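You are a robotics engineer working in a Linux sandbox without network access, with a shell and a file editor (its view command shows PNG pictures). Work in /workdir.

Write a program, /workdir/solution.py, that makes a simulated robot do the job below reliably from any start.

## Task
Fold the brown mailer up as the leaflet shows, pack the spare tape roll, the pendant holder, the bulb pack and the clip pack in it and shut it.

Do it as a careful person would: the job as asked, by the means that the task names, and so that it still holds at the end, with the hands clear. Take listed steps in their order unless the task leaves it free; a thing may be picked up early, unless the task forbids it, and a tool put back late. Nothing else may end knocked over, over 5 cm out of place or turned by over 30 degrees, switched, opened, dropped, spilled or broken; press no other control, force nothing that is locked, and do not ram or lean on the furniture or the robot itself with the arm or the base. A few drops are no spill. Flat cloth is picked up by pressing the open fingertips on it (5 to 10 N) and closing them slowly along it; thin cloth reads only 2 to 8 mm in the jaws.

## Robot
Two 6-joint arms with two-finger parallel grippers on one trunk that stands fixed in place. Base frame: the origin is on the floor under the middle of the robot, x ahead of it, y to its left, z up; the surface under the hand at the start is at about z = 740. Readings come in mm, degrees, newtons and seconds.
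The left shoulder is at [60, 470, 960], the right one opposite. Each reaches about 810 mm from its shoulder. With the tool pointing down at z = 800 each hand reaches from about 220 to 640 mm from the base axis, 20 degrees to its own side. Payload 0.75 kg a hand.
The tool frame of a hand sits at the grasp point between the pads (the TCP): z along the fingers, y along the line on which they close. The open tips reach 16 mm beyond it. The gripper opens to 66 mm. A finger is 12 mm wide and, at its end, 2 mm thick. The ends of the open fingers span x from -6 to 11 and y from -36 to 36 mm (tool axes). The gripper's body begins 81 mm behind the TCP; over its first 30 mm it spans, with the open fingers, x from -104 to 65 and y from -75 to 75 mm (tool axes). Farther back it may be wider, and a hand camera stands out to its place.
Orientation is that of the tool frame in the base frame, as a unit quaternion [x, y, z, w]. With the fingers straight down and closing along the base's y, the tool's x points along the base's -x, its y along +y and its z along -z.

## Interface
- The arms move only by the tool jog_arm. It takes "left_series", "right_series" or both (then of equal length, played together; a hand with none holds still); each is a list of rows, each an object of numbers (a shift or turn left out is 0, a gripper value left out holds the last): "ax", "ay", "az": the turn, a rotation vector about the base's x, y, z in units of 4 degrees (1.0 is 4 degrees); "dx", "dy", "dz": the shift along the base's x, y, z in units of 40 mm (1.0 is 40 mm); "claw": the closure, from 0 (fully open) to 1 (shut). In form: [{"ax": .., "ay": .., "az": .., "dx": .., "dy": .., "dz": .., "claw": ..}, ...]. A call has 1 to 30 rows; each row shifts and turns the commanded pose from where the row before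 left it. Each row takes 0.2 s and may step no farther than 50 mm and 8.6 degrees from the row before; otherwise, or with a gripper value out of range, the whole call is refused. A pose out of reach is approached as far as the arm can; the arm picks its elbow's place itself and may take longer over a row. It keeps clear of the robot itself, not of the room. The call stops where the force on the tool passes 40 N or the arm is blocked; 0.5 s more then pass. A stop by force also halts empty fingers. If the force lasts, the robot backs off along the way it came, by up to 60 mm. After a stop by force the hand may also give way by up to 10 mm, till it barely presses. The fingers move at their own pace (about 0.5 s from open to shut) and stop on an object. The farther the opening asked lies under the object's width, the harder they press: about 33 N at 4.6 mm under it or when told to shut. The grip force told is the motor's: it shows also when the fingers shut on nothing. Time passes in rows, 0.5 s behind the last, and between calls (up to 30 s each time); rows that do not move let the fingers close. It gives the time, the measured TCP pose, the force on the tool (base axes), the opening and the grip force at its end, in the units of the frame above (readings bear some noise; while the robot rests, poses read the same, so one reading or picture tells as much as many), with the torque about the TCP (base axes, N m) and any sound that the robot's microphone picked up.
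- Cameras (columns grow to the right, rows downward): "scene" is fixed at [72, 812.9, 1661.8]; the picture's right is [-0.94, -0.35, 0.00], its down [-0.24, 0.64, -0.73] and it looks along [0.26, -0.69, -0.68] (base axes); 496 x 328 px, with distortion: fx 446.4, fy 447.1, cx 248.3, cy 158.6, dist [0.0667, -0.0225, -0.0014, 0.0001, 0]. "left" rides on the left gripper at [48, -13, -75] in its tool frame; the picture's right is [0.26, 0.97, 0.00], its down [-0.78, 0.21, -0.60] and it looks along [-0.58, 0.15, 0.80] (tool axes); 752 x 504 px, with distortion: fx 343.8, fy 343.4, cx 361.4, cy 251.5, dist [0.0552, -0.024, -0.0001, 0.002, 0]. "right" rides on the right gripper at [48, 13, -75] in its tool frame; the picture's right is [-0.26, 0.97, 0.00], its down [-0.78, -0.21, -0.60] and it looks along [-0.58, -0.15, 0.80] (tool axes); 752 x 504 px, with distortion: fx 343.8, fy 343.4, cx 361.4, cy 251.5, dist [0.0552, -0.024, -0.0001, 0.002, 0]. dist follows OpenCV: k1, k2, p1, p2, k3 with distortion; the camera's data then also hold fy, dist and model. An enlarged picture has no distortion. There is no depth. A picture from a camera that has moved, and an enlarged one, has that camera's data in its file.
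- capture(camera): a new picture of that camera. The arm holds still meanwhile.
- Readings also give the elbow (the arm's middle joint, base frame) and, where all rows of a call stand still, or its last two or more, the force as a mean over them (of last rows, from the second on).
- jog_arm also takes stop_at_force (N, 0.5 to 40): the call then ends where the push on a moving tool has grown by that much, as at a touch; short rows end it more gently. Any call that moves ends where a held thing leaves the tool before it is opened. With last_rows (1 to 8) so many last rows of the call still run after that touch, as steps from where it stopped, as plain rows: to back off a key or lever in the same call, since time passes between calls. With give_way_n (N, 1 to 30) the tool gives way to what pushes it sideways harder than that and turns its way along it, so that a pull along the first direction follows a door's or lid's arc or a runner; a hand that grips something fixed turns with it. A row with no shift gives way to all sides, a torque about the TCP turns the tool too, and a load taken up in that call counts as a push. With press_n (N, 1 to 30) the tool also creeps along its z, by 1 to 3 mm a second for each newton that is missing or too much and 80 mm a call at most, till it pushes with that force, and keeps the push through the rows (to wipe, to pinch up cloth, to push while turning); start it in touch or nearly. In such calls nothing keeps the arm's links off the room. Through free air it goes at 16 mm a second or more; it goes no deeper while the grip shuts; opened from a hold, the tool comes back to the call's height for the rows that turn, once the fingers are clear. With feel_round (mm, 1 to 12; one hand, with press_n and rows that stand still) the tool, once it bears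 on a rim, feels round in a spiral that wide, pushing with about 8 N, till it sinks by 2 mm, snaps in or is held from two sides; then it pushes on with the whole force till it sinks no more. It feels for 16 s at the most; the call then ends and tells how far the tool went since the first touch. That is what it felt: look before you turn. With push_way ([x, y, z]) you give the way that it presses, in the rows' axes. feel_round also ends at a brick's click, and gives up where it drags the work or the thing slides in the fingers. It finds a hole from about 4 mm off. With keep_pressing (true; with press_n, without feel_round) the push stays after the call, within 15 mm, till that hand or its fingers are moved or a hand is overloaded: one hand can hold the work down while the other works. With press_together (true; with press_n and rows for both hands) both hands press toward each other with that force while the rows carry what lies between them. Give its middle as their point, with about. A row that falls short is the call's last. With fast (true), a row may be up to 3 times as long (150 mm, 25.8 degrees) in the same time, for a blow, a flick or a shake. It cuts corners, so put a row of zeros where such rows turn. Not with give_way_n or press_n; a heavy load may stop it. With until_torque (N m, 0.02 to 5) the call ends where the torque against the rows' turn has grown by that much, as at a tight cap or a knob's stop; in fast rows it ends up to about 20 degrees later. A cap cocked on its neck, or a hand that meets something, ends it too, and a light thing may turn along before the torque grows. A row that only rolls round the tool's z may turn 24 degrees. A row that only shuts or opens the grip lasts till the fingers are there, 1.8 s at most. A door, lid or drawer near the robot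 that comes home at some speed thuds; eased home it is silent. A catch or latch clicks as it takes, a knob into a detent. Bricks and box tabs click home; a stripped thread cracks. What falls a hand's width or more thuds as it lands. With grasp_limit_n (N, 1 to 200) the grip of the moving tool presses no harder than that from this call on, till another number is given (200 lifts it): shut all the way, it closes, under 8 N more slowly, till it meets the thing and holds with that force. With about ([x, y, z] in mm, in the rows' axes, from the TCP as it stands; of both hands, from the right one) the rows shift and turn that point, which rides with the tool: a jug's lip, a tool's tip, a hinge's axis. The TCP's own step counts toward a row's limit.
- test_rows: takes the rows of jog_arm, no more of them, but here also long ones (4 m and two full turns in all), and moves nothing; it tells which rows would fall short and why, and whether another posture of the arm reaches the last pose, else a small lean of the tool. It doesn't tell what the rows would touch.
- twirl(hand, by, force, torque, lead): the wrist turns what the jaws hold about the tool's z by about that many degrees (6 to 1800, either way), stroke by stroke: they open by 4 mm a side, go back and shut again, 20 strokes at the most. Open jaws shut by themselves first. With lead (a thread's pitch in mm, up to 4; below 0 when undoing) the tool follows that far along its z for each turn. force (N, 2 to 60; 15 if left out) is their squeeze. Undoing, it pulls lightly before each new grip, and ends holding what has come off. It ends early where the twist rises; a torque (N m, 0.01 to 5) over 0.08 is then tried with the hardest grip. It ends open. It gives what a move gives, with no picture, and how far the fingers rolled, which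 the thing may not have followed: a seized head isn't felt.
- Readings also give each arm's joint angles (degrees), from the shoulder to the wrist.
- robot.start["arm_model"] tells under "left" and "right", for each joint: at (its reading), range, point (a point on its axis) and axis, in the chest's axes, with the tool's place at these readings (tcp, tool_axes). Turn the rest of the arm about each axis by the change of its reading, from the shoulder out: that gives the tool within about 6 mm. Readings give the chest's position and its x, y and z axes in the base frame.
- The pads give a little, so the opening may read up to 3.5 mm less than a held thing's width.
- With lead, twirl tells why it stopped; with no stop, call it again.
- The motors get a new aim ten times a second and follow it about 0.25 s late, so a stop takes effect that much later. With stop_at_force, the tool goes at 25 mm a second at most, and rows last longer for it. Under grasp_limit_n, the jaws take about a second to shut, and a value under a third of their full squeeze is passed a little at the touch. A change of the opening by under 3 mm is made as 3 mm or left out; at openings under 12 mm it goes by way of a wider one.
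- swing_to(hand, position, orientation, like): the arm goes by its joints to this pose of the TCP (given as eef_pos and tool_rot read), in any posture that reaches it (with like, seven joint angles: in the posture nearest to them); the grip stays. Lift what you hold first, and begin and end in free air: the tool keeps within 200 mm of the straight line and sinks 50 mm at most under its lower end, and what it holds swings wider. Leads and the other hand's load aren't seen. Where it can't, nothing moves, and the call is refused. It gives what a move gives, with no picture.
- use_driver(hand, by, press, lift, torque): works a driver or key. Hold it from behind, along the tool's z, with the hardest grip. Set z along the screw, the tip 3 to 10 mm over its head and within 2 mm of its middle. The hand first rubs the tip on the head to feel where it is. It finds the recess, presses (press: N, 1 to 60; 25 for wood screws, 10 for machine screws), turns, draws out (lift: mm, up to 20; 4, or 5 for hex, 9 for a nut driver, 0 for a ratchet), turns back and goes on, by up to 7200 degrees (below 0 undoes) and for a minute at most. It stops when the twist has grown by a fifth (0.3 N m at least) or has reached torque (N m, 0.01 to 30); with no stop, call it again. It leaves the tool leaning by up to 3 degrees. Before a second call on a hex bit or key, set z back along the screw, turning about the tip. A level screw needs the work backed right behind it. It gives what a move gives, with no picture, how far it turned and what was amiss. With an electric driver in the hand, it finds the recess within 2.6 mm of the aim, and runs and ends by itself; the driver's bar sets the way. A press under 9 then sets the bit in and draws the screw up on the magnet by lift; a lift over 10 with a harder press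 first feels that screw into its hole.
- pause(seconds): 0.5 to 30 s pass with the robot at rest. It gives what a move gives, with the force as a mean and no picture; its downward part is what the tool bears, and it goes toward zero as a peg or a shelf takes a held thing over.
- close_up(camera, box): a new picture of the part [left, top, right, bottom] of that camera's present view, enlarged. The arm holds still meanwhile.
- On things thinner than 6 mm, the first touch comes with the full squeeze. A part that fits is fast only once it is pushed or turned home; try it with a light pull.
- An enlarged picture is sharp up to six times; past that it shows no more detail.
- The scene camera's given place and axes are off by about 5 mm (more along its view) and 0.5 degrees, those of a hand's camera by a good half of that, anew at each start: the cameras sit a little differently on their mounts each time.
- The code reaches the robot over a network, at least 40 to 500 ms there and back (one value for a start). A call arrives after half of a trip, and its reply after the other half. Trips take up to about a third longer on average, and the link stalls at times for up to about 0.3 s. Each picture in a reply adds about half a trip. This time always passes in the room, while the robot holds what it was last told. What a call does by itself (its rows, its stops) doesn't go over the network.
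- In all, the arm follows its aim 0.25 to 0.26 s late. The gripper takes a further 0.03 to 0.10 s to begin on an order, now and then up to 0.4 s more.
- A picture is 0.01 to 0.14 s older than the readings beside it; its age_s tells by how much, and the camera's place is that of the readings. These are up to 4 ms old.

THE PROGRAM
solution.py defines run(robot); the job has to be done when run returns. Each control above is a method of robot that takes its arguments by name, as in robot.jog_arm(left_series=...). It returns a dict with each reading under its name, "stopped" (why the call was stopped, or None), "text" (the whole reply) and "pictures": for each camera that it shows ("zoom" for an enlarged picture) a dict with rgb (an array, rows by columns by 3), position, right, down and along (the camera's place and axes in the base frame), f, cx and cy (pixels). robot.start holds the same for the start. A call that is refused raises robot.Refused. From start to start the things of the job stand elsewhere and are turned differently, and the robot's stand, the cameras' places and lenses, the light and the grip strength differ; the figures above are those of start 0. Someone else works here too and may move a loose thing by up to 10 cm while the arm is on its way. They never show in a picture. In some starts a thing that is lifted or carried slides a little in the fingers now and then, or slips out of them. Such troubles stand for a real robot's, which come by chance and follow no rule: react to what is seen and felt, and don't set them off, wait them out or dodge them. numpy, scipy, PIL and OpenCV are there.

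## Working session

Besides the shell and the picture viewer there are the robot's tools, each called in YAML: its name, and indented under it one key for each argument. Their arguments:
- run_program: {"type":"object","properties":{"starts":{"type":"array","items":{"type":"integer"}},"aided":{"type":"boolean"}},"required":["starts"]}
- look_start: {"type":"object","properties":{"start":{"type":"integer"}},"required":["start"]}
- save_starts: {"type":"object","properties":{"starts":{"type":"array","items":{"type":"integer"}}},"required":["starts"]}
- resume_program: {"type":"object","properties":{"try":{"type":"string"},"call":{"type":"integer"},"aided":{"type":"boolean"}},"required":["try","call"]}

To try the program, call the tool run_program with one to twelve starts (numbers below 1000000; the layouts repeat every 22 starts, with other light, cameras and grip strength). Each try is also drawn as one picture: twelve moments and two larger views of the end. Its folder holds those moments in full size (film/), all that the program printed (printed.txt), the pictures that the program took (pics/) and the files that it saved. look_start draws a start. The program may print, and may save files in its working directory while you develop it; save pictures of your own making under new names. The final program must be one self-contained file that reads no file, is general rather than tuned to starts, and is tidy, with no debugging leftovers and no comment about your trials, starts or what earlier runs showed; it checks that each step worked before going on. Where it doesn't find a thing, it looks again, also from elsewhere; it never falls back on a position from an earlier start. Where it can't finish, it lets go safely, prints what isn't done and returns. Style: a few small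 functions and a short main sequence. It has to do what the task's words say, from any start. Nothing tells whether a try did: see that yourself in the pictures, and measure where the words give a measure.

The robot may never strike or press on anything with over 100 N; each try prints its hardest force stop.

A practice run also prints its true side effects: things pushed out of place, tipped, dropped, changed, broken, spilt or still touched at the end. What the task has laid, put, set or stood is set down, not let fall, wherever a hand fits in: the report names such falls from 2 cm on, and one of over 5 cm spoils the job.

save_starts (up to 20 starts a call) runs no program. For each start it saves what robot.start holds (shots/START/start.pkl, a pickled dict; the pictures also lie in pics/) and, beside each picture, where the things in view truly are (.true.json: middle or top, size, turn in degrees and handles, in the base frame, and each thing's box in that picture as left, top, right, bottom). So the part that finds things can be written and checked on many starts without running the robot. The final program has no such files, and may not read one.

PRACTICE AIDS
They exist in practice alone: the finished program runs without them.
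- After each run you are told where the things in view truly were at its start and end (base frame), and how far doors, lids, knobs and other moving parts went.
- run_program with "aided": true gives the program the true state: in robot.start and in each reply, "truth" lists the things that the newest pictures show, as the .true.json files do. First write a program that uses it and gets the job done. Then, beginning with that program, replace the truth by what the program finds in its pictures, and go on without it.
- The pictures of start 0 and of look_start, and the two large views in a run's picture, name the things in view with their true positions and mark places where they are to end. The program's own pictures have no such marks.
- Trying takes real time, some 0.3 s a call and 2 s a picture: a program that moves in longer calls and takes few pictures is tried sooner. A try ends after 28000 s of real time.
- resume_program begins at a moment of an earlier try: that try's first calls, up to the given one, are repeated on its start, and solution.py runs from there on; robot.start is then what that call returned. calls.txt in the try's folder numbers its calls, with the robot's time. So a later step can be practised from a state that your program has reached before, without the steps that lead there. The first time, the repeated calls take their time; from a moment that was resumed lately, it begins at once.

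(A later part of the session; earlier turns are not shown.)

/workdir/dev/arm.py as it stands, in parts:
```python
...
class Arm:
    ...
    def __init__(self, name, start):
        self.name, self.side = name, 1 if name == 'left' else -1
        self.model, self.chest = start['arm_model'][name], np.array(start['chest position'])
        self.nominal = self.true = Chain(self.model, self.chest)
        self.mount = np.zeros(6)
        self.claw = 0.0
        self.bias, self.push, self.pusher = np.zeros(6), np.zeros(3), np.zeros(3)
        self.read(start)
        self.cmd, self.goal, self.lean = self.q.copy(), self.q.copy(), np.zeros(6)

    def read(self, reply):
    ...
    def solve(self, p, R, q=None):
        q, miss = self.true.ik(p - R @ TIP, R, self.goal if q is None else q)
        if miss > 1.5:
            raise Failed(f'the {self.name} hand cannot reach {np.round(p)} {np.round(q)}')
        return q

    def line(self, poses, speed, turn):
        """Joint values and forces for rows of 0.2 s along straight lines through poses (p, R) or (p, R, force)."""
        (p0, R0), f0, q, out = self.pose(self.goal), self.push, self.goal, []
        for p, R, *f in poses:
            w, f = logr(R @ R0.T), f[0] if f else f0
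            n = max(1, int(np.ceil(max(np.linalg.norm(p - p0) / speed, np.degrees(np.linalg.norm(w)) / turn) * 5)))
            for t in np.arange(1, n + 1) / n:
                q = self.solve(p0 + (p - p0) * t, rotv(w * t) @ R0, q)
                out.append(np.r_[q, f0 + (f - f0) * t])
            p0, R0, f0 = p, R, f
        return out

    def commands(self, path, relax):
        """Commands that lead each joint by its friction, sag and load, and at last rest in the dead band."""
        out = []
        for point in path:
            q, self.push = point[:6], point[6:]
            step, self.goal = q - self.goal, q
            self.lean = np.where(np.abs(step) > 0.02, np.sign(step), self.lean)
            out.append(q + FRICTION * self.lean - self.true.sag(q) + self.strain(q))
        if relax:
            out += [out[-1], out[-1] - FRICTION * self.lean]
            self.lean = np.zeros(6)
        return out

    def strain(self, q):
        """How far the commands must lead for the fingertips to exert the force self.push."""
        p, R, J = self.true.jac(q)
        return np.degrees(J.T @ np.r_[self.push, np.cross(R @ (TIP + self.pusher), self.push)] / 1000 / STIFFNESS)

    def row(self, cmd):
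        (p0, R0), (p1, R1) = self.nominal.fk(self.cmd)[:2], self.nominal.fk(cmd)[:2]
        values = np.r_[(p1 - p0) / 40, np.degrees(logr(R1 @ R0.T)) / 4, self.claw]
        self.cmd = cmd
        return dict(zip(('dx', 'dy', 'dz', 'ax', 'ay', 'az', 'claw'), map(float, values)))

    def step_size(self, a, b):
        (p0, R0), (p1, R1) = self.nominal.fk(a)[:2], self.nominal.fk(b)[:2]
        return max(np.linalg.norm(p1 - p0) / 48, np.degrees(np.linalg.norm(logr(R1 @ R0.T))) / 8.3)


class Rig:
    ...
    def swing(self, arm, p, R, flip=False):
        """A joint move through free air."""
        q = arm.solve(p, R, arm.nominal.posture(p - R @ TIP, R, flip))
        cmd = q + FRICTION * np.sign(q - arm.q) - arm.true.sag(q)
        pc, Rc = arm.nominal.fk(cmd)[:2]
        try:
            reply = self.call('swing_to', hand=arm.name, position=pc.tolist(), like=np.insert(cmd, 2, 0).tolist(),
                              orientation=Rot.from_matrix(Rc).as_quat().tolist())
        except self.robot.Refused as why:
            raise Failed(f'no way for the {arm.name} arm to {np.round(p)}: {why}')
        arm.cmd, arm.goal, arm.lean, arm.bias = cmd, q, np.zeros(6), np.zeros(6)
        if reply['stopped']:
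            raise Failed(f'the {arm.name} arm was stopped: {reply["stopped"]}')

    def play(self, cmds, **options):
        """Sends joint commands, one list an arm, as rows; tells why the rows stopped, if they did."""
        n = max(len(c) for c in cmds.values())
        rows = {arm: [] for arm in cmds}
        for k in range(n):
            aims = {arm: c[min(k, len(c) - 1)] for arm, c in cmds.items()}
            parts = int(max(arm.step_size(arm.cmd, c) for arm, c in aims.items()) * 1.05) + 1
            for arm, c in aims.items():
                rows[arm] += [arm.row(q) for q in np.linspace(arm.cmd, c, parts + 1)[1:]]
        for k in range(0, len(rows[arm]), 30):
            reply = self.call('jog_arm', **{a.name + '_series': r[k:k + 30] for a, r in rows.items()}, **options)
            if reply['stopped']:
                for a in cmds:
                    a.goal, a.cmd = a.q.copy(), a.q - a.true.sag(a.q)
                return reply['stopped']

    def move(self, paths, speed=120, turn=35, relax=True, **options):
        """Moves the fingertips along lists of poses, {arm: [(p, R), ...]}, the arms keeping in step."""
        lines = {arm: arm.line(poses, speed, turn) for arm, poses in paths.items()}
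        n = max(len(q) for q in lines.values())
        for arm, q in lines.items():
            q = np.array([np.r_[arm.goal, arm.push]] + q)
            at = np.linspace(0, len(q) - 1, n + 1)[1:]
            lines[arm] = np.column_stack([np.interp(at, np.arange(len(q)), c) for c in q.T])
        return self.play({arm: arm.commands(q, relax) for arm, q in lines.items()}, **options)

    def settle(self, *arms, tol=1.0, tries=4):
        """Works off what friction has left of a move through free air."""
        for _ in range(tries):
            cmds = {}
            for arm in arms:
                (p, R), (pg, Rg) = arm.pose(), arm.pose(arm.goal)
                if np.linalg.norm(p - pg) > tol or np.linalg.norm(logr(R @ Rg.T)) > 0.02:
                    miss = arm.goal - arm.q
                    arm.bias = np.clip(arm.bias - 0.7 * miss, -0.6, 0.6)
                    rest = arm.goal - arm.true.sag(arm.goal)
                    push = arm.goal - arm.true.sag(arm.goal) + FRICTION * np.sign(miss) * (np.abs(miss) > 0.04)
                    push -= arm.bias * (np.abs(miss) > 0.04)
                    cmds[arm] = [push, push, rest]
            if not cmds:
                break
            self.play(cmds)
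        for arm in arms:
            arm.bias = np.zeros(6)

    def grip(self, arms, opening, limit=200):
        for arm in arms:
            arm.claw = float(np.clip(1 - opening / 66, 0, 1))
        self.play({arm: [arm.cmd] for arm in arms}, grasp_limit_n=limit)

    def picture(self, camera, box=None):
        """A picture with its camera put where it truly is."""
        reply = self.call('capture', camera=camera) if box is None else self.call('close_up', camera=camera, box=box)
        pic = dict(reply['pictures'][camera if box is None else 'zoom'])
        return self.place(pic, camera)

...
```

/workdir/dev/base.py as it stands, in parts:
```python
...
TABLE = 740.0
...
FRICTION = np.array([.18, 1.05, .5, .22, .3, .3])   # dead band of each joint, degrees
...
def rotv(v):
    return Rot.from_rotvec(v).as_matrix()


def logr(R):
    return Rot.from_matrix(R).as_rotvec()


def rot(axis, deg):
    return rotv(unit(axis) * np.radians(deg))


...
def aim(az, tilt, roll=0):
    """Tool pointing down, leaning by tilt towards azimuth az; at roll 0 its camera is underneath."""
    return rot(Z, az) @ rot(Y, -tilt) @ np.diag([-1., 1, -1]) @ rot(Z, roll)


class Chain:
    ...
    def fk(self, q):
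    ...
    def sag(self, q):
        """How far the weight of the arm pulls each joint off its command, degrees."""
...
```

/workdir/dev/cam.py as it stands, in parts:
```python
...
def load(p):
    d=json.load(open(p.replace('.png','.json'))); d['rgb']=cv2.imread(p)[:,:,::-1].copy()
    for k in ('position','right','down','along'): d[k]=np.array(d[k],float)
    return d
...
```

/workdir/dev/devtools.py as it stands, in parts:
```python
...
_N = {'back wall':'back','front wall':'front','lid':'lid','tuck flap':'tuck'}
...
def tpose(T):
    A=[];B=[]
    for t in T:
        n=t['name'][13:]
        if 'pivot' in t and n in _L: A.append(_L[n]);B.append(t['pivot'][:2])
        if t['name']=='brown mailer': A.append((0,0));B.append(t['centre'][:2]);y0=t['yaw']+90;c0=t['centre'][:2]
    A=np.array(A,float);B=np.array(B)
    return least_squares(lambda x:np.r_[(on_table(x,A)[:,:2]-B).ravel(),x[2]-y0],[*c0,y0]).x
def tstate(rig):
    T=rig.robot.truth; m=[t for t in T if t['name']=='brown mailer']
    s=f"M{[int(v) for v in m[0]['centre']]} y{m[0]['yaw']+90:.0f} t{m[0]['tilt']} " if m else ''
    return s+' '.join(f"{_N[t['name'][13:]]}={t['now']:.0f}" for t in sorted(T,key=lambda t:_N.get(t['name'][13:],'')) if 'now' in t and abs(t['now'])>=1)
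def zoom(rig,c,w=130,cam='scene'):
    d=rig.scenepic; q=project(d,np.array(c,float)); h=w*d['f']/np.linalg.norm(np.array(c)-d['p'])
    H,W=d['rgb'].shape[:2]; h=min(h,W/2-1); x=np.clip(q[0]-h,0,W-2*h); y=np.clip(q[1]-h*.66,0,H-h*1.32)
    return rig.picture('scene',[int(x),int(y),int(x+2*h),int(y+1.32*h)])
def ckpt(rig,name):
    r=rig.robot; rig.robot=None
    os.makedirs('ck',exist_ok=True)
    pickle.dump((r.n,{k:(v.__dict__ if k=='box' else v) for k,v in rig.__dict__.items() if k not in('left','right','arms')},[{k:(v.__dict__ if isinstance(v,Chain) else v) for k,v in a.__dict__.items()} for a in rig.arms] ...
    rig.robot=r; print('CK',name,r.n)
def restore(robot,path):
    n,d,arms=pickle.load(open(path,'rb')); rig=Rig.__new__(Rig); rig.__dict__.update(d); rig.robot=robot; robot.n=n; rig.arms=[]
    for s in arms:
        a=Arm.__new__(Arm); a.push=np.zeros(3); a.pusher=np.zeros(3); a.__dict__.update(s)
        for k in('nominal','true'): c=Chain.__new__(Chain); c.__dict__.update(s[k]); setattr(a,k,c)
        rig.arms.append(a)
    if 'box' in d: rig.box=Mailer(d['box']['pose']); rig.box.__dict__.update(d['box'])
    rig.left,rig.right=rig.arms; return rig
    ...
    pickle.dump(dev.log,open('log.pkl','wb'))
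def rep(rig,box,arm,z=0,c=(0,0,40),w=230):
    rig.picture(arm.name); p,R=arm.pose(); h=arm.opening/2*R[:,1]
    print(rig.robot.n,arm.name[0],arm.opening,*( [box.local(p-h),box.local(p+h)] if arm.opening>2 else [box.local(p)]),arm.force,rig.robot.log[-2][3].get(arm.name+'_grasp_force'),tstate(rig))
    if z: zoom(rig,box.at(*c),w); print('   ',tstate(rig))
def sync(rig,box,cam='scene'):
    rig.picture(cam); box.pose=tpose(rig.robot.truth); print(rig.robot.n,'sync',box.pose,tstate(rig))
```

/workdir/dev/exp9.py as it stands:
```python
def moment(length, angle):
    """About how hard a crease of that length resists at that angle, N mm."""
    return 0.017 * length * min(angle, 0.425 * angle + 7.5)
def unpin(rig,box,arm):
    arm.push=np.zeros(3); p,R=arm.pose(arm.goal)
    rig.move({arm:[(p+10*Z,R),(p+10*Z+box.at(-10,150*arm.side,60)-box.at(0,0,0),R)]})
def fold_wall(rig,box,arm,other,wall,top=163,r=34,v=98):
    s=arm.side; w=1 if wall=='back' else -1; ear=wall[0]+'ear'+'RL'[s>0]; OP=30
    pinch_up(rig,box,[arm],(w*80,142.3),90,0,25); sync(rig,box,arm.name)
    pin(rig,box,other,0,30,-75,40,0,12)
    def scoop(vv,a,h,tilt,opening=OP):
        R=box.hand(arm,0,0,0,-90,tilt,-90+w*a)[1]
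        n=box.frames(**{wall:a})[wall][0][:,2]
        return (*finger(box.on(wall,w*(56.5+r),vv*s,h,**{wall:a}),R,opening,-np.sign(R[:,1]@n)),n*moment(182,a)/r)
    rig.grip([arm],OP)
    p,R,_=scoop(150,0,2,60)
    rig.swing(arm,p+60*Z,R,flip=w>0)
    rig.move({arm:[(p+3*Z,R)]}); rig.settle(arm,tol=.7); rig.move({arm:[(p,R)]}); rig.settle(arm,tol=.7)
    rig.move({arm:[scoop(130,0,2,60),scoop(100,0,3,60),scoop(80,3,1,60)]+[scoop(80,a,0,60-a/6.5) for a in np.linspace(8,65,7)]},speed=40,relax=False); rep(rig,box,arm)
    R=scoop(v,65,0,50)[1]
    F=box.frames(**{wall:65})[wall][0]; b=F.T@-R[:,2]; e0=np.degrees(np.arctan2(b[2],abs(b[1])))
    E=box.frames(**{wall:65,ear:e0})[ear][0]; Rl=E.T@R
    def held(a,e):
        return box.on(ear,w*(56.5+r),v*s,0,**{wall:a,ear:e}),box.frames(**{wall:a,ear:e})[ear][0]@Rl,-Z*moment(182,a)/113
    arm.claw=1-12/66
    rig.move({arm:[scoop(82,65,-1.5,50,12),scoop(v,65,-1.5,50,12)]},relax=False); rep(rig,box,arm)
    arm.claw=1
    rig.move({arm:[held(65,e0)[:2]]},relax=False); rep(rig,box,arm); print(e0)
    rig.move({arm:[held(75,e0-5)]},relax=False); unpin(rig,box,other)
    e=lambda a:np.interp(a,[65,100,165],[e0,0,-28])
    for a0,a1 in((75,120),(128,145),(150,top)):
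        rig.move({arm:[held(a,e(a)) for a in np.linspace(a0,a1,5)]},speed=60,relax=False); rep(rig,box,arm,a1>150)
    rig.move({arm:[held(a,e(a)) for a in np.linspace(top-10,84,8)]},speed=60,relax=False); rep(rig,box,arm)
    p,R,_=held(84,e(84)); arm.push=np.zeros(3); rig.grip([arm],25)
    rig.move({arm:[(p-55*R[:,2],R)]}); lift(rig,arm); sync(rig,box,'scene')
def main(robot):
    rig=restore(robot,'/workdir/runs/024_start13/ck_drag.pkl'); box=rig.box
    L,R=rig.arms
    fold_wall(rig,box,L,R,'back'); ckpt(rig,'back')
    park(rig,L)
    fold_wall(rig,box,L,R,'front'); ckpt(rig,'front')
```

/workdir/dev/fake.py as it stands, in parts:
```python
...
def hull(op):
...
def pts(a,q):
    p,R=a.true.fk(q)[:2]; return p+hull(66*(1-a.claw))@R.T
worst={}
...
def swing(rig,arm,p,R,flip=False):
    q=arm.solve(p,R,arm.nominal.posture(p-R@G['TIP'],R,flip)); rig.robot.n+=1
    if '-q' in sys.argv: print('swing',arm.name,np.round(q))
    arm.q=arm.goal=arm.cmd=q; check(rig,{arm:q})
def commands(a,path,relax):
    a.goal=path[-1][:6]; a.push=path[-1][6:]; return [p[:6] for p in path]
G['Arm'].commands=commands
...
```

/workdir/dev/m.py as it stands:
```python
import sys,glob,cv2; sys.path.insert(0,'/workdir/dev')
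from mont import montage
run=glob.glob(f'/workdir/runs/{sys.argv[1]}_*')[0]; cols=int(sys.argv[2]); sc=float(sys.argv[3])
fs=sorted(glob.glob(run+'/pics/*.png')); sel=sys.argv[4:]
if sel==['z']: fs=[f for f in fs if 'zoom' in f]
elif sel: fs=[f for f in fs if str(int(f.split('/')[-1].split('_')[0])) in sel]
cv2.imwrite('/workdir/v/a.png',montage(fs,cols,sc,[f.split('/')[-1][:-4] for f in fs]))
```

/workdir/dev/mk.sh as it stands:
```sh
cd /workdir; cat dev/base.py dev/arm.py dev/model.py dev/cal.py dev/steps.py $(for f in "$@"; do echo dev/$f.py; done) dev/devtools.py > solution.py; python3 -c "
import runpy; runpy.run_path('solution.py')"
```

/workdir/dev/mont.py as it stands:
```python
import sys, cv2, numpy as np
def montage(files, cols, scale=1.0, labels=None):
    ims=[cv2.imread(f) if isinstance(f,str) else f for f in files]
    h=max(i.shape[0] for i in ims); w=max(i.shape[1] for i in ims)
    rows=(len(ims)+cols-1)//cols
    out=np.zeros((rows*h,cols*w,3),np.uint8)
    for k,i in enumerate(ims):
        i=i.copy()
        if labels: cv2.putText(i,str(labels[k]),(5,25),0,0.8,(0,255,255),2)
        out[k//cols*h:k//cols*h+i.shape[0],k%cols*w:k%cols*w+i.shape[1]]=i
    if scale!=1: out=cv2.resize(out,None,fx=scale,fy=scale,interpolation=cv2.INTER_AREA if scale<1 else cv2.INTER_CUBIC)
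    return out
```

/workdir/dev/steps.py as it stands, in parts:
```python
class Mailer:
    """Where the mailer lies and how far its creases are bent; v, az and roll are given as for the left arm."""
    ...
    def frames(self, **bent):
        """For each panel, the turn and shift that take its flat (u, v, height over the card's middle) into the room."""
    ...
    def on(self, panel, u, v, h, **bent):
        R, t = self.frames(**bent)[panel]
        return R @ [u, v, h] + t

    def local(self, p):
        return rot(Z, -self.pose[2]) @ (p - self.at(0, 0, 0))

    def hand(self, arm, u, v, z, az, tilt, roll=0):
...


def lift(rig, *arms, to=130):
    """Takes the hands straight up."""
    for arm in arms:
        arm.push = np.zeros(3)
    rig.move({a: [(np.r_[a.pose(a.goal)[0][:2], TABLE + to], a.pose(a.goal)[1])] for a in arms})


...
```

```bash
cd /workdir && head -16 runs/035_start13/printed.txt | cut -c1-220; python3 dev/m.py 035 3 0.9 z
```

```text
60 l 64.0 [80.5 78.8  2.4] [ 81.  142.8  -0.5] [ 0.5 -0.6 18.2] 3.8 M[355, 0, 742] y3 t0 
62 l 61.6 [80.7 78.2  2.9] [ 80.8 134.7  27.4] [-5.4 12.3 18. ] 6.3 M[355, 0, 742] y3 t0 bearL=32
65 sync [354.6  -1.1   3.3] M[355, -1, 742] y3 t0 bearL=11
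86 l 32.5 [48.2 82.  33.9] [77.4 91.5 23.2] [12.8 10.6 -6. ] 5.2 M[356, -2, 741] y2 t0 back=63 bearL=22
88 l 12.7 [49.1 86.6 35.1] [60.7 89.7 30.9] [ 7.7 -4.7 -6.8] 1.2 M[350, -2, 741] y7 t0 back=70 bearL=16 wingL=1
90 l 2.9 [54.1 90.4 32.8] [56.7 91.1 31.8] [-4.4  6.4  1.8] 26.9 M[349, -1, 741] y9 t0 back=70 bearL=15 wingL=1
19.52546471439178
94 l 2.5 [39.8 99.1 30.3] [41.8 98.6 31.7] [ 4.6 -2.5 -4.1] 26.9 M[344, 18, 743] y-4 t1 back=123 bearL=-7 wingL=1
96 l 4.8 [30.8 99.8 21.4] [33.1 98.  25.2] [ 3.8 -0.7  3.2] 27.2 M[342, 16, 742] y-5 t1 back=140 bearL=-18 bearR=-6 fearL=1
98 l 7.4 [27.  99.2 17.6] [28.5 95.6 23.9] [-1.7  4.6 18.6] 27.4 M[339, 13, 742] y-4 t1 back=146 bearL=-33 bearR=-19 lid=4 wingL=8
    M[339, 13, 742] y-4 t1 back=146 bearL=-33 bearR=-20 lid=4 wingL=7
101 l 2.3 [60.  98.8 36.5] [62.3 99.  36.5] [-2.7  2.   4.8] 27.1 M[363, 5, 751] y7 t5 back=90 bearL=1 outerL=3 topL=2 wingL=2
105 sync [361.2   5.7   8.3] M[361, 6, 741] y8 t0 bearL=-6 bearR=-7 lid=1 topL=1 wingL=1
CK back 105
116 l 52.8 [-79.6  89.8   3.3] [-79.4 142.5   1.6] [-2.3  8.5 30.9] 4.6 M[362, 6, 742] y8 t0 bearL=-6 bearR=-7 topL=1
118 l 50.5 [-80.   90.3   2.9] [-80.4 136.3  23.9] [-5.3 14.3 20.4] 5.7 M[363, 6, 742] y9 t0 bearL=-6 bearR=-7 fearL=25 topL=1
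```

View /workdir/v/a.png

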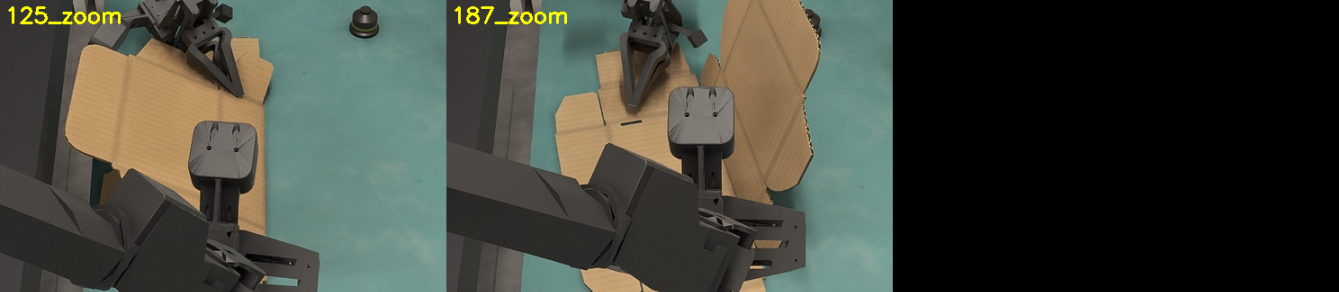

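```bash
cd /workdir && python3 - <<'E'
import pickle,numpy as np
L=pickle.load(open('runs/035_start13/log.pkl','rb'))
for n,k,a,o in L:
    if 106<=n<=117 and 'left_eef_pos' in o: print(n,k,len(a.get('left_series',[])),o['left_eef_pos'],o['left_force'],o['left_opening'],np.round(o['left_joint angles']))
E
```

```text
106 swing_to 0 [330.9, 429.9, 1023.0] [-2.9, 0.2, -3.2] 25.3 [  8. -16.   0. 114.  -0.  81.   5.]
107 jog_arm 1 [331.0, 430.3, 1023.3] [-2.3, -0.5, -3.3] 65.9 [  8. -16.   0. 114.  -0.  82.   5.]
108 swing_to 0 [270.0, 108.6, 829.6] [-2.3, 6.0, 1.6] 65.9 [ 60.  24.   0. 104.   1.  51.  64.]
109 jog_arm 5 [269.8, 107.4, 766.7] [2.3, -4.2, -1.0] 65.9 [ 60.  32.   0. 105.   1.  42.  64.]
110 jog_arm 3 [268.6, 110.4, 764.3] [-1.4, 2.4, -1.3] 65.9 [ 60.  32.   0. 106.   1.  42.  64.]
111 jog_arm 3 [269.6, 110.1, 765.6] [1.3, -0.8, 0.2] 65.9 [ 60.  32.   0. 106.   1.  42.  64.]
112 jog_arm 1 [270.1, 107.9, 760.7] [-1.6, 2.3, 6.7] 65.9 [ 60.  32.   0. 106.   1.  40.  64.]
113 jog_arm 1 [270.2, 108.1, 760.3] [0.9, 0.1, 19.0] 65.7 [ 60.  32.   0. 106.   1.  40.  64.]
114 jog_arm 1 [269.9, 110.4, 759.8] [0.0, 2.2, 27.5] 61.0 [ 60.  32.   0. 106.   1.  41.  64.]
115 jog_arm 1 [269.3, 113.7, 759.4] [-2.3, 8.5, 30.9] 52.8 [ 59.  32.   0. 106.   0.  41.  64.]
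117 jog_arm 12 [271.3, 103.7, 770.1] [-5.3, 14.3, 20.4] 50.5 [64. 46.  0. 79. -7. 79. 72.]
```

```bash
cd /workdir
python3 - <<'E'
s=open('dev/arm.py').read()
a=s.index('    def line(self'); b=s.index('    def strain(self')
s=s[:a]+'''    def line(self, poses, speed, turn):
        """Joints, force and opening for rows of 0.2 s along straight lines through poses (p, R[, force[, opening]])."""
        (p0, R0), rest, q = self.pose(self.goal), np.r_[self.push, self.width], self.goal
        out = [np.r_[q, rest]]
        for p, R, *more in poses:
            w, new = logr(R @ R0.T), np.r_[(*more, rest[len(np.r_[(*more, [])]):])]
            n = max(1, int(np.ceil(max(np.linalg.norm(p - p0) / speed, np.degrees(np.linalg.norm(w)) / turn) * 5)))
            for t in np.arange(1, n + 1) / n:
                q = self.solve(p0 + (p - p0) * t, rotv(w * t) @ R0, q)
                out.append(np.r_[q, rest + (new - rest) * t])
            p0, R0, rest = p, R, new
        return np.array(out)

    def commands(self, path, relax):
        """Commands that lead each joint by its friction, sag and load, and at last rest in the dead band."""
        out = []
        for point in path:
            q, self.push, self.width = point[:6], point[6:9], point[9]
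            step, self.goal = q - self.goal, q
            self.lean = np.where(np.abs(step) > 0.02, np.sign(step), self.lean)
            out.append(np.r_[q + FRICTION * self.lean - self.true.sag(q) + self.strain(q), self.width])
        if relax:
            out += [out[-1], out[-1] - np.r_[FRICTION * self.lean, 0]]
            self.lean = np.zeros(6)
        return out

'''+s[b:]
s=s.replace("self.claw = 0.0","self.width = 66.0")
s=s.replace("self.q.copy(), self.q.copy(), np.zeros(6)","np.r_[self.q, 66], self.q.copy(), np.zeros(6)")
s=s.replace("self.nominal.fk(self.cmd)[:2], self.nominal.fk(cmd)[:2]","self.nominal.fk(self.cmd[:6])[:2], self.nominal.fk(cmd[:6])[:2]")
s=s.replace("/ 4, self.claw]","/ 4, np.clip(1 - cmd[6] / 66, 0, 1)]")
s=s.replace("self.nominal.fk(a)[:2], self.nominal.fk(b)[:2]","self.nominal.fk(a[:6])[:2], self.nominal.fk(b[:6])[:2]")
s=s.replace("arm.cmd, arm.goal, arm.lean, arm.bias = cmd, q,","arm.cmd, arm.goal, arm.lean, arm.bias = np.r_[cmd, arm.width], q,")
s=s.replace("a.q.copy(), a.q - a.true.sag(a.q)","a.q.copy(), np.r_[a.q - a.true.sag(a.q), a.width]")
a=s.index("        n = max(len(q) for q in lines.values())"); b=s.index("        return self.play({arm: arm.commands")
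s=s[:a]+'''        n = max(len(q) for q in lines.values())
        for arm, q in lines.items():
            at = np.linspace(0, len(q) - 1, n)[1:]
            lines[arm] = np.column_stack([np.interp(at, np.arange(len(q)), c) for c in q.T])
'''+s[b:]
s=s.replace("cmds[arm] = [push, push, rest]","cmds[arm] = [np.r_[c, arm.width] for c in (push, push, rest)]")
s=s.replace('''            arm.claw = float(np.clip(1 - opening / 66, 0, 1))
        self.play({arm: [arm.cmd] for arm in arms}''','''            arm.width = opening
        self.play({arm: [np.r_[arm.cmd[:6], opening]] for arm in arms}''')
open('dev/arm.py','w').write(s)

s=open('dev/fake.py').read()
s=s.replace("66*(1-a.claw)","a.width").replace("a.push=path[-1][6:]; return [p[:6] for p in path]","a.push=path[-1][6:9]; a.width=path[-1][9]; return [np.r_[p[:6],p[9]] for p in path]")
s=s.replace("p,R=a.true.fk(q)[:2]; return p+hull(a.width)@R.T","p,R=a.true.fk(q[:6])[:2]; return p+hull(q[6] if len(q)>6 else a.width)@R.T").replace("arm.q=arm.goal=arm.cmd=q;","arm.q=arm.goal=q; arm.cmd=np.r_[q,arm.width];")
open('dev/fake.py','w').write(s)

s=open('dev/devtools.py').read()
s=s.replace("        rig.arms.append(a)","        if len(a.cmd)==6: a.width=66*(1-a.claw); a.cmd=np.r_[a.cmd,a.width]\n        rig.arms.append(a)")
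a=s.index("def rep(")
s=s[:a]+'''def rep(rig,box,arm,z=0,c=(0,0,40),w=230):
    rig.picture(arm.name); p,R=arm.pose(); h=arm.opening/2*R[:,1]; i=lambda v:str(np.round(v).astype(int).tolist()).replace(' ','')
    if z: T=rig.robot.truth; zoom(rig,box.at(*c),w); rig.robot.truth=T+[t for t in rig.robot.truth if t['name'] not in [u['name'] for u in T]]
    print(rig.robot.n,arm.name[0],arm.opening,*( [i(box.local(p-h)),i(box.local(p+h))] if arm.opening>5 else [i(box.local(p))]),'F'+i(arm.force),tstate(rig))
def sync(rig,box,*cams):
    T={}
    for cam in ('scene','left','right'):
        rig.picture(cam); T.update({t['name']:t for t in rig.robot.truth})
    rig.robot.truth=list(T.values()); box.pose=tpose(rig.robot.truth)
    for t in T.values():
        if 'now' in t: box.angles[_N[t['name'][13:]]]=t['now']
    print(rig.robot.n,'sync',box.pose,tstate(rig).split(' t',1)[1])
'''
s=s.replace("abs(t['now'])>=1","abs(t['now'])>=2.5")
open('dev/devtools.py','w').write(s)

s=open('dev/steps.py').read()
s=s[:s.index('def lift(')]
s+='''def moment(length, angle):
    """About how hard a crease of that length resists at that angle, N mm."""
    return 0.017 * length * min(angle, 0.425 * angle + 7.5)


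def finger(p, R, opening, way):
    """The hand's pose that puts at p the fingertip that lies towards way."""
    return p - R[:, 1] * np.sign(R[:, 1] @ way) * opening / 2, R


def touching(p, R):
    """The pose in which the lowest corner of the fingertips is at p's height."""
    return p + Z * (5.4 * abs(R[2, 0]) + 1.5 * abs(R[2, 1])), R


def lift(rig, *arms, to=130):
    """Takes the hands straight up."""
    poses = {arm: arm.pose(arm.goal) for arm in arms}
    rig.move({arm: [(p + Z, R, 0 * Z), (np.r_[p[:2], TABLE + to], R)] for arm, (p, R) in poses.items()})


def park(rig, *arms):
    for arm in arms:
        rig.swing(arm, np.array([330, 430. * arm.side, 1000]), aim(0, 0))


def press(rig, poses, force):
    """Sets fingertips down from just above, {arm: (p, R)}, and presses with them."""
    rig.move({arm: [(p + 7 * Z, R)] for arm, (p, R) in poses.items()})
    rig.settle(*poses, tol=0.7)
    rig.move({arm: [(p - Z, R), (p - Z, R), (p - 2 * Z, R, -force * Z)] for arm, (p, R) in poses.items()}, speed=40, relax=False)


def drag(rig, box, goal):
    """Slides the mailer to a pose with a fingertip on either side."""
    spot = lambda m, arm: touching(*m.hand(arm, 0, 125, 3, -90, 25, -90))
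    rig.grip(rig.arms, 0)
    for arm in rig.arms:
        p, R = spot(box, arm)
        rig.swing(arm, p + 90 * Z, R)
    press(rig, {arm: spot(box, arm) for arm in rig.arms}, 4)
    way = [Mailer(box.pose + (goal - box.pose) * t) for t in np.linspace(0, 1, 7)[1:]]
    rig.move({arm: [(spot(m, arm)[0] - 2 * Z, spot(m, arm)[1]) for m in way] for arm in rig.arms}, speed=50, relax=False)
    box.pose = np.array(goal, float)
    lift(rig, *rig.arms, to=90)


def pin(rig, box, arm, u, v, az, tilt, roll, force=14):
    """Holds the base down with both fingertips."""
    p, R = touching(*box.hand(arm, u, v, 3, az, tilt, roll))
    rig.grip([arm], 56)
    rig.swing(arm, p + 110 * Z + box.at(0, 50 * arm.side, 0) - box.at(0, 0, 0), R)
    rig.move({arm: [(p + 70 * Z, R)]})
    press(rig, {arm: (p, R)}, force)


def unpin(rig, box, arm, up=70):
    p, R = arm.pose(arm.goal)
    out = box.at(-10, 170 * arm.side, up + 30) - box.at(0, 0, 0)
    rig.move({arm: [(p + Z, R, 0 * Z), (p + up * Z, R), (p + out, R)]})


def pinch_up(rig, box, arm, u, v, az, turn):
    """Lifts a side flap: one fingertip holds the card down, the other bears on the cut edge, and the hand turns."""
    way = rot(Z, box.pose[2]) @ Y * arm.side

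    def pose(angle, width, gap=0):
        R = rot(np.cross(way, Z), angle) @ box.hand(arm, 0, 0, 0, az, 0)[1]
        return finger(box.at(u, (v + gap - width) * arm.side, 3), R, width, -way)

    rig.grip([arm], 66)
    p, R = pose(-2.4, 66, 2.5)
    rig.swing(arm, p + 90 * Z, R)
    press(rig, {arm: (p, R)}, 14)
    rig.grip([arm], 60, 7)
    rig.grip([arm], 0, 6)
    held = arm.opening, (arm.pose()[0] - pose(0, arm.opening)[0]) @ way
    arm.pusher = -Y * np.sign(R[:, 1] @ way) * arm.opening / 2
    rig.move({arm: [(p - 2 * Z, R) for p, R in (pose(a, *held) for a in np.linspace(0, turn, 9)[1:])]}, relax=False)
    rep(rig, box, arm)
    p, R = pose(turn, *held)
    arm.pusher, arm.width = np.zeros(3), min(arm.opening + 4, 66)
    rig.move({arm: [(p + 6 * Z, R, 0 * Z), (p - 12 * R[:, 2] + 20 * Z, pose(turn * .8, 0)[1]), (p + 80 * Z, pose(0, 0)[1])]},
             grasp_limit_n=200)


def scoop_wall(rig, box, arm, wall, r=37):
    """Slides a finger in under a lifted ear, raises the wall with it and grips the ear."""
    s, w = arm.side, 1 if wall == 'back' else -1

    def pose(v, angle, h, opening=30, pull=0):
        R = box.hand(arm, 0, 0, 0, -90, 58 - angle / 8, w * angle - 90)[1]
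        inward = box.frames(**{wall: angle})[wall][0][:, 2]
        force = inward * moment(190, angle) / r + rot(Z, box.pose[2]) @ Y * s * pull
        return *finger(box.on(wall, w * (56.5 + r), v * s, h, **{wall: angle}), R, opening, -inward), force, opening

    rig.grip([arm], 30)
    p, R, *_ = pose(151, 0, 2)
    rig.swing(arm, p + 70 * Z, R, flip=(w > 0) == (s > 0))
    for height in (3, 0):
        rig.move({arm: [(p + height * Z, R)]})
        rig.settle(arm, tol=.7)
    rig.move({arm: [pose(130, 0, 2), pose(100, 0, 3), pose(80, 3, 1)] + [pose(80, a, 0) for a in np.linspace(8, 65, 7)]},
             speed=40, relax=False)
    rep(rig, box, arm)
    rig.move({arm: [pose(84, 65, -1.5, 13), pose(100, 65, -1.5, 13, 1), pose(100, 65, -1.5, 0)]}, relax=False)
    rep(rig, box, arm)
    return pose(100, 65, 0)[1]


def turn_wall(rig, box, arm, other, wall, R, top=165, r=37):
    """Turns a wall far past upright by its gripped ear, so that it springs back to stand."""
    s, w = arm.side, 1 if wall == 'back' else -1
    ear = wall[0] + 'ear' + 'RL'[s > 0]
    back = box.frames(**{wall: 65})[wall][0].T @ -R[:, 2]
    first = np.degrees(np.arctan2(back[2], abs(back[1])))
    hold = box.frames(**{wall: 65, ear: first})[ear][0].T @ R

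    def pose(angle, load=1):
        turn, shift = box.frames(**{wall: angle, ear: np.interp(angle, [65, 100, 165], [first, -2, -42])})[ear]
        return turn @ [w * (56.5 + r), 98 * s, 0] + shift, turn @ hold, -Z * np.interp(angle, [100, 150], [2, 8 * load])

    rig.move({arm: [pose(72)]}, relax=False)
    unpin(rig, box, other, 20)
    for a0, a1 in ((80, 135), (140, top)):
        rig.move({arm: [pose(a) for a in np.linspace(a0, a1, 6)]}, speed=60, relax=False)
        rep(rig, box, arm, a1 > 150)
    rig.move({arm: [pose(a, .5) for a in np.linspace(top - 10, 82, 8)]}, speed=60, relax=False)
    rep(rig, box, arm)
    p, R, _ = pose(82)
    rig.move({arm: [(p, R, 0 * Z, 20), (p, R), (p - 60 * R[:, 2], R), (p - 60 * R[:, 2] + 50 * Z, R)]})


def fold_wall(rig, box, arm, other, wall):
    pinch_up(rig, box, arm, 80 if wall == 'back' else -80, 142.3, 0, 25)
    sync(rig, box)
    pin(rig, box, other, -5, 20, -85, 35, 0)
    turn_wall(rig, box, arm, other, wall, scoop_wall(rig, box, arm, wall))


def fold_ear(rig, box, arm, wall, top=165):
    """Pushes an ear round till it nearly meets its wall, so that it springs back to square."""
    s, w = arm.side, 1 if wall == 'back' else -1
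    ear = wall[0] + 'ear' + 'RL'[s > 0]

    def pose(angle, reach=40, load=1):
        turn, shift = box.frames(**{ear: angle})[ear]
        R = box.hand(arm, 0, 0, 0, -90 + w * np.interp(angle, [60, 160], [0, 20]), 50, -90)[1]
        return turn @ [w * 77, (90 + reach) * s, -6] + shift, R, turn[:, 2] * moment(53, max(angle, 0)) / 40 * load

    rig.grip([arm], 0)
    p, R, _ = pose(-25, 75)
    rig.swing(arm, p + 70 * Z, R)
    rig.move({arm: [(p, R), pose(-25)] + [pose(a) for a in np.linspace(0, top, 12)]}, speed=70, relax=False)
    rep(rig, box, arm)
    rig.move({arm: [pose(a, load=k) for a, k in ((140, .6), (115, .3), (90, 0), (65, 0))] + [pose(40, 75, 0)]})
    lift(rig, arm, to=100)
'''
open('dev/steps.py','w').write(s)
E
cat > dev/exp10.py <<'E'
def main(robot):
    rig=restore(robot,'/workdir/runs/024_start13/ck_drag.pkl'); box=rig.box
    L,R=rig.arms
    fold_wall(rig,box,L,R,'back'); park(rig,L); sync(rig,box); ckpt(rig,'back')
    drag(rig,box,np.array([380,0,0])); sync(rig,box); park(rig,R)
    fold_wall(rig,box,L,R,'front'); park(rig,L); sync(rig,box); ckpt(rig,'front')
    for a,b in((L,R),(R,L)):
        pin(rig,box,b,-5,10,-90,30,180)
        fold_ear(rig,box,a,'back'); fold_ear(rig,box,a,'front'); unpin(rig,box,b); park(rig,a); sync(rig,box); ckpt(rig,'ears'+a.name)
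    zoom(rig,box.at(0,0,40),230)
E
sh dev/mk.sh exp10; python3 dev/fake.py -q
```

```text
swing left [43. 38. 74.  1. 67. 42.]
swing right [ 43.  22. 105.  45.  37. -75.]
swing left [ 21.  33. 109. -95. -51. 134.]
swing left [  8. -15. 114.  -0.  82.   5.]
swing left [ 42.  19. 111.  30.  37.  19.]
swing right [ 39.  22. 105.  32.  43.  17.]
swing right [  8. -14. 113.   1.  82.  12.]
swing left [55. 24. 99.  1. 56. 51.]
swing right [ 42.  24. 102.  44.  37. -72.]
swing left [ 32.  20. 138. 106.  49. -68.]
swing left [  8. -15. 114.  -0.  82.   5.]
swing right [ 43.  26.  96.  34.  43. 114.]
swing left [ 20.  41. 101.  74.  49. -41.]
swing left [ 31.  27. 134. 104.  43. -68.]
swing left [  8. -15. 114.  -0.  82.   5.]
swing left [ 43.  26.  97.  33.  41. 108.]
swing right [ 20.  41.  99.  75.  50. -34.]
swing right [ 31.  28. 132. 104.  44. -62.]
swing right [  8. -14. 113.   1.  82.  12.]
dry ok, rows 436 {('main:641/fold_ear:629', 'tablel'): -35, ('main:641/fold_ear:629', 'tabler'): -35}
```

```bash
cd /workdir && python3 - <<'E'
s=open('dev/steps.py').read()
s=s.replace("(p - 60 * R[:, 2] + 50 * Z, R)]})\n","(p - 60 * R[:, 2] + 50 * Z, R)]})\n    box.angles[wall], box.angles[ear] = 78, -8\n")
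s=s.replace("    lift(rig, arm, to=100)\n","    lift(rig, arm, to=100)\n    box.angles[ear] = 85\n")
open('dev/steps.py','w').write(s)
E
sh dev/mk.sh exp10; python3 dev/fake.py
```

```text
dry ok, rows 436 {}
```

resume_program:
  try: "024_start13"
  call: 48
  aided: true

```text
start 13: the program ran to its end; ended at 335 s after 169 calls; force stops 1, the hardest at 40 N; side effects: none; picture: runs/036_start13/film.png
truly, at the start (base frame, mm): brown mailer middle [342.0, -2.0, 741.0], turned -79.0 degrees; spare tape roll middle [335.0, 346.0, 748.0], turned 62.0 degrees; brown mailer inside top [346.0, -1.0, 743.0], turned -79.0 degrees; pendant holder middle [542.0, 233.0, 756.0], turned -69.0 degrees; bulb pack middle [413.0, -310.0, 755.0], turned -80.0 degrees; clip pack middle [509.0, -315.0, 751.0], turned -84.0 degrees; brown mailer right outer wall middle [366.0, -122.0, 741.0], turned to -0.0 degrees (shut 90.0, open 0.0); brown mailer right front ear middle [282.0, -131.0, 741.0], turned to -0.0 degrees (shut 90.0, open 0.0); brown mailer right wall top middle [372.0, -154.0, 741.0], turned to 0.0 degrees (shut 90.0, open 0.0); brown mailer right inner wall middle [378.0, -185.0, 741.0], turned to 0.0 degrees (shut 90.0, open 0.0); brown mailer right back ear middle [447.0, -98.0, 741.0], turned to 0.0 degrees (shut 90.0, open 0.0); brown mailer front wall middle [259.0, -18.0, 741.0], turned to 0.0 degrees (shut 90.0, open 0.0); brown mailer back wall middle [427.0, 14.0, 741.0], turned to -0.0 degrees (shut 90.0, open 0.0); brown mailer right lid wing middle [529.0, -71.0, 741.0], turned to 0.0 degrees (shut 90.0, open 0.0); brown mailer left front ear middle [238.0, 95.0, 741.0], turned to -0.0 degrees (shut 90.0, open 0.0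); brown mailer left outer wall middle [319.0, 118.0, 741.0], turned to -0.0 degrees (shut 90.0, open 0.0)
truly, at the end (base frame, mm): brown mailer middle [397.0, -32.0, 742.0], turned -81.0 degrees; spare tape roll middle [335.0, 346.0, 748.0], turned 62.0 degrees; brown mailer inside top [401.0, -31.0, 743.0], turned -81.0 degrees; pendant holder middle [542.0, 233.0, 756.0], turned -69.0 degrees; bulb pack middle [430.0, -317.0, 755.0], turned -96.0 degrees; clip pack middle [509.0, -316.0, 751.0], turned -85.0 degrees; brown mailer left inner wall middle [367.0, 153.0, 742.0], turned to -0.0 degrees (shut 90.0, open 0.0); brown mailer left front ear middle [327.0, 69.0, 772.0], turned to 34.6 degrees (shut 90.0, open 0.0); brown mailer left wall top middle [372.0, 121.0, 742.0], turned to 0.1 degrees (shut 90.0, open 0.0); brown mailer left outer wall middle [377.0, 89.0, 742.0], turned to 0.0 degrees (shut 90.0, open 0.0); brown mailer left back ear middle [461.0, 95.0, 742.0], turned to 0.1 degrees (shut 90.0, open 0.0); brown mailer front wall middle [331.0, -42.0, 768.0], turned to 69.8 degrees (shut 90.0, open 0.0); brown mailer left lid wing middle [548.0, 97.0, 742.0], turned to 1.0 degrees (shut 90.0, open 0.0); brown mailer back wall middle [481.0, -18.0, 742.0], turned to -0.0 degrees (shut 90.0, open 0.0); brown mailer lid middle [564.0, -5.0, 742.0], turned to 0.1 degrees (shut 90.0, open 0.0); brown mailer right front ear middle [369.0, -128.0, 776.0], turned to 88.0 degrees (shut 90.0, open 0.0)
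truly, parts that move: brown mailer right outer wall turns from 90 (shut) to 0 (open) degrees: -0 at the start, -0 to 0.1 on the way, 0 at the end; brown mailer right front ear turns from 90 (shut) to 0 (open) degrees: -0 at the start, -25.7 to 171.5 on the way, 88 at the end; brown mailer right wall top turns from 90 (shut) to 0 (open) degrees: 0 at the start, 0 to 0.1 on the way, 0 at the end; brown mailer right inner wall turns from 90 (shut) to 0 (open) degrees: 0 at the start, 0 to 0 on the way, -0 at the end; brown mailer right back ear turns from 90 (shut) to 0 (open) degrees: 0 at the start, 0 to 0.1 on the way, 0 at the end; brown mailer front wall turns from 90 (shut) to 0 (open) degrees: 0 at the start, 0 to 149.3 on the way, 69.8 at the end; brown mailer back wall turns from 90 (shut) to 0 (open) degrees: -0 at the start, -0 to -0 on the way, -0 at the end; brown mailer right lid wing turns from 90 (shut) to 0 (open) degrees: 0 at the start, 0 to 0 on the way, 0 at the end
60 l 34.0 [76,87,3] [76,118,17] F[0,1,9] M[351, 7, 742] y4 t0 
64 sync [350.2   7.7   3.8] 0 
86 l 29.6 [30,65,44] [57,71,34] F[4,-3,-5] M[351, 6, 741] y3 t0 
88 l 0.0 [60,91,36] F[-5,2,2] M[351, 6, 741] y3 t0 
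92 l 0.0 [28,105,17] F[5,-2,-6] M[350, 6, 742] y3 t0 
95 l 0.0 [17,106,4] F[0,1,5] M[350, 6, 741] y3 t0 
97 l 0.0 [59,100,34] F[-4,2,3] M[350, 4, 742] y4 t0 
102 sync [350.2   4.4   3.7] 0 
CK back 102
116 sync [375.7   0.3   0.3] 0 
129 l 61.8 [-80,78,3] [-80,135,28] F[-3,11,20] M[376, 2, 742] y1 t0 fearL=33
133 sync [376.2   1.6   0.6] 0 fearL=12
152 l 31.0 [-35,79,39] [-64,86,29] F[-6,5,-9] M[379, -1, 741] y0 t0 fearL=16 front=71
154 l 2.5 [-61,100,36] F[6,-12,-8] M[374, 6, 742] y-6 t0 fearL=8 front=69
158 l 3.8 [-34,101,28] F[-4,0,9] M[378, 18, 741] y6 t0 fearL=-28 front=137
161 l 5.7 [-22,101,21] [-23,97,25] F[-10,2,24] M[387, 16, 741] y7 t0 fearL=-52 fearR=-24 front=149
163 l 2.3 [-60,99,39] F[4,-2,-1] M[387, 19, 743] y10 t1 fearL=17 fearR=-12 front=88
168 sync [387.   20.    9.9] 0 fearL=3 fearR=-12 front=82
CK front 168
  !stopped 178 stopped in row 6 (left hand): the force on the tool passed its limit at 40 N (the readings are from after the stop); the commanded pose is now the measured one
179 l 0.0 [83,152,3] F[-1,1,2] M[387, 19, 741] y10 t0 fearR=-12 front=82
185 l 0.0 [-54,51,23] F[-4,3,3] M[397, -34, 741] y9 t0 fearL=54 fearR=-12 front=81
192 sync [397.  -34.    9.2] 0 fearL=35 fearR=-12 front=82
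CK earsleft 192
203 r 0.0 [73,-51,15] F[0,-1,2] M[396, -32, 741] y9 t0 fearL=35 front=82
209 r 0.0 [-53,-50,25] F[2,0,2] M[397, -31, 741] y9 t0 fearL=35 fearR=172 front=70
216 sync [396.7 -31.8   9.1] 0 fearL=35 fearR=88 front=70
CK earsright 216
```

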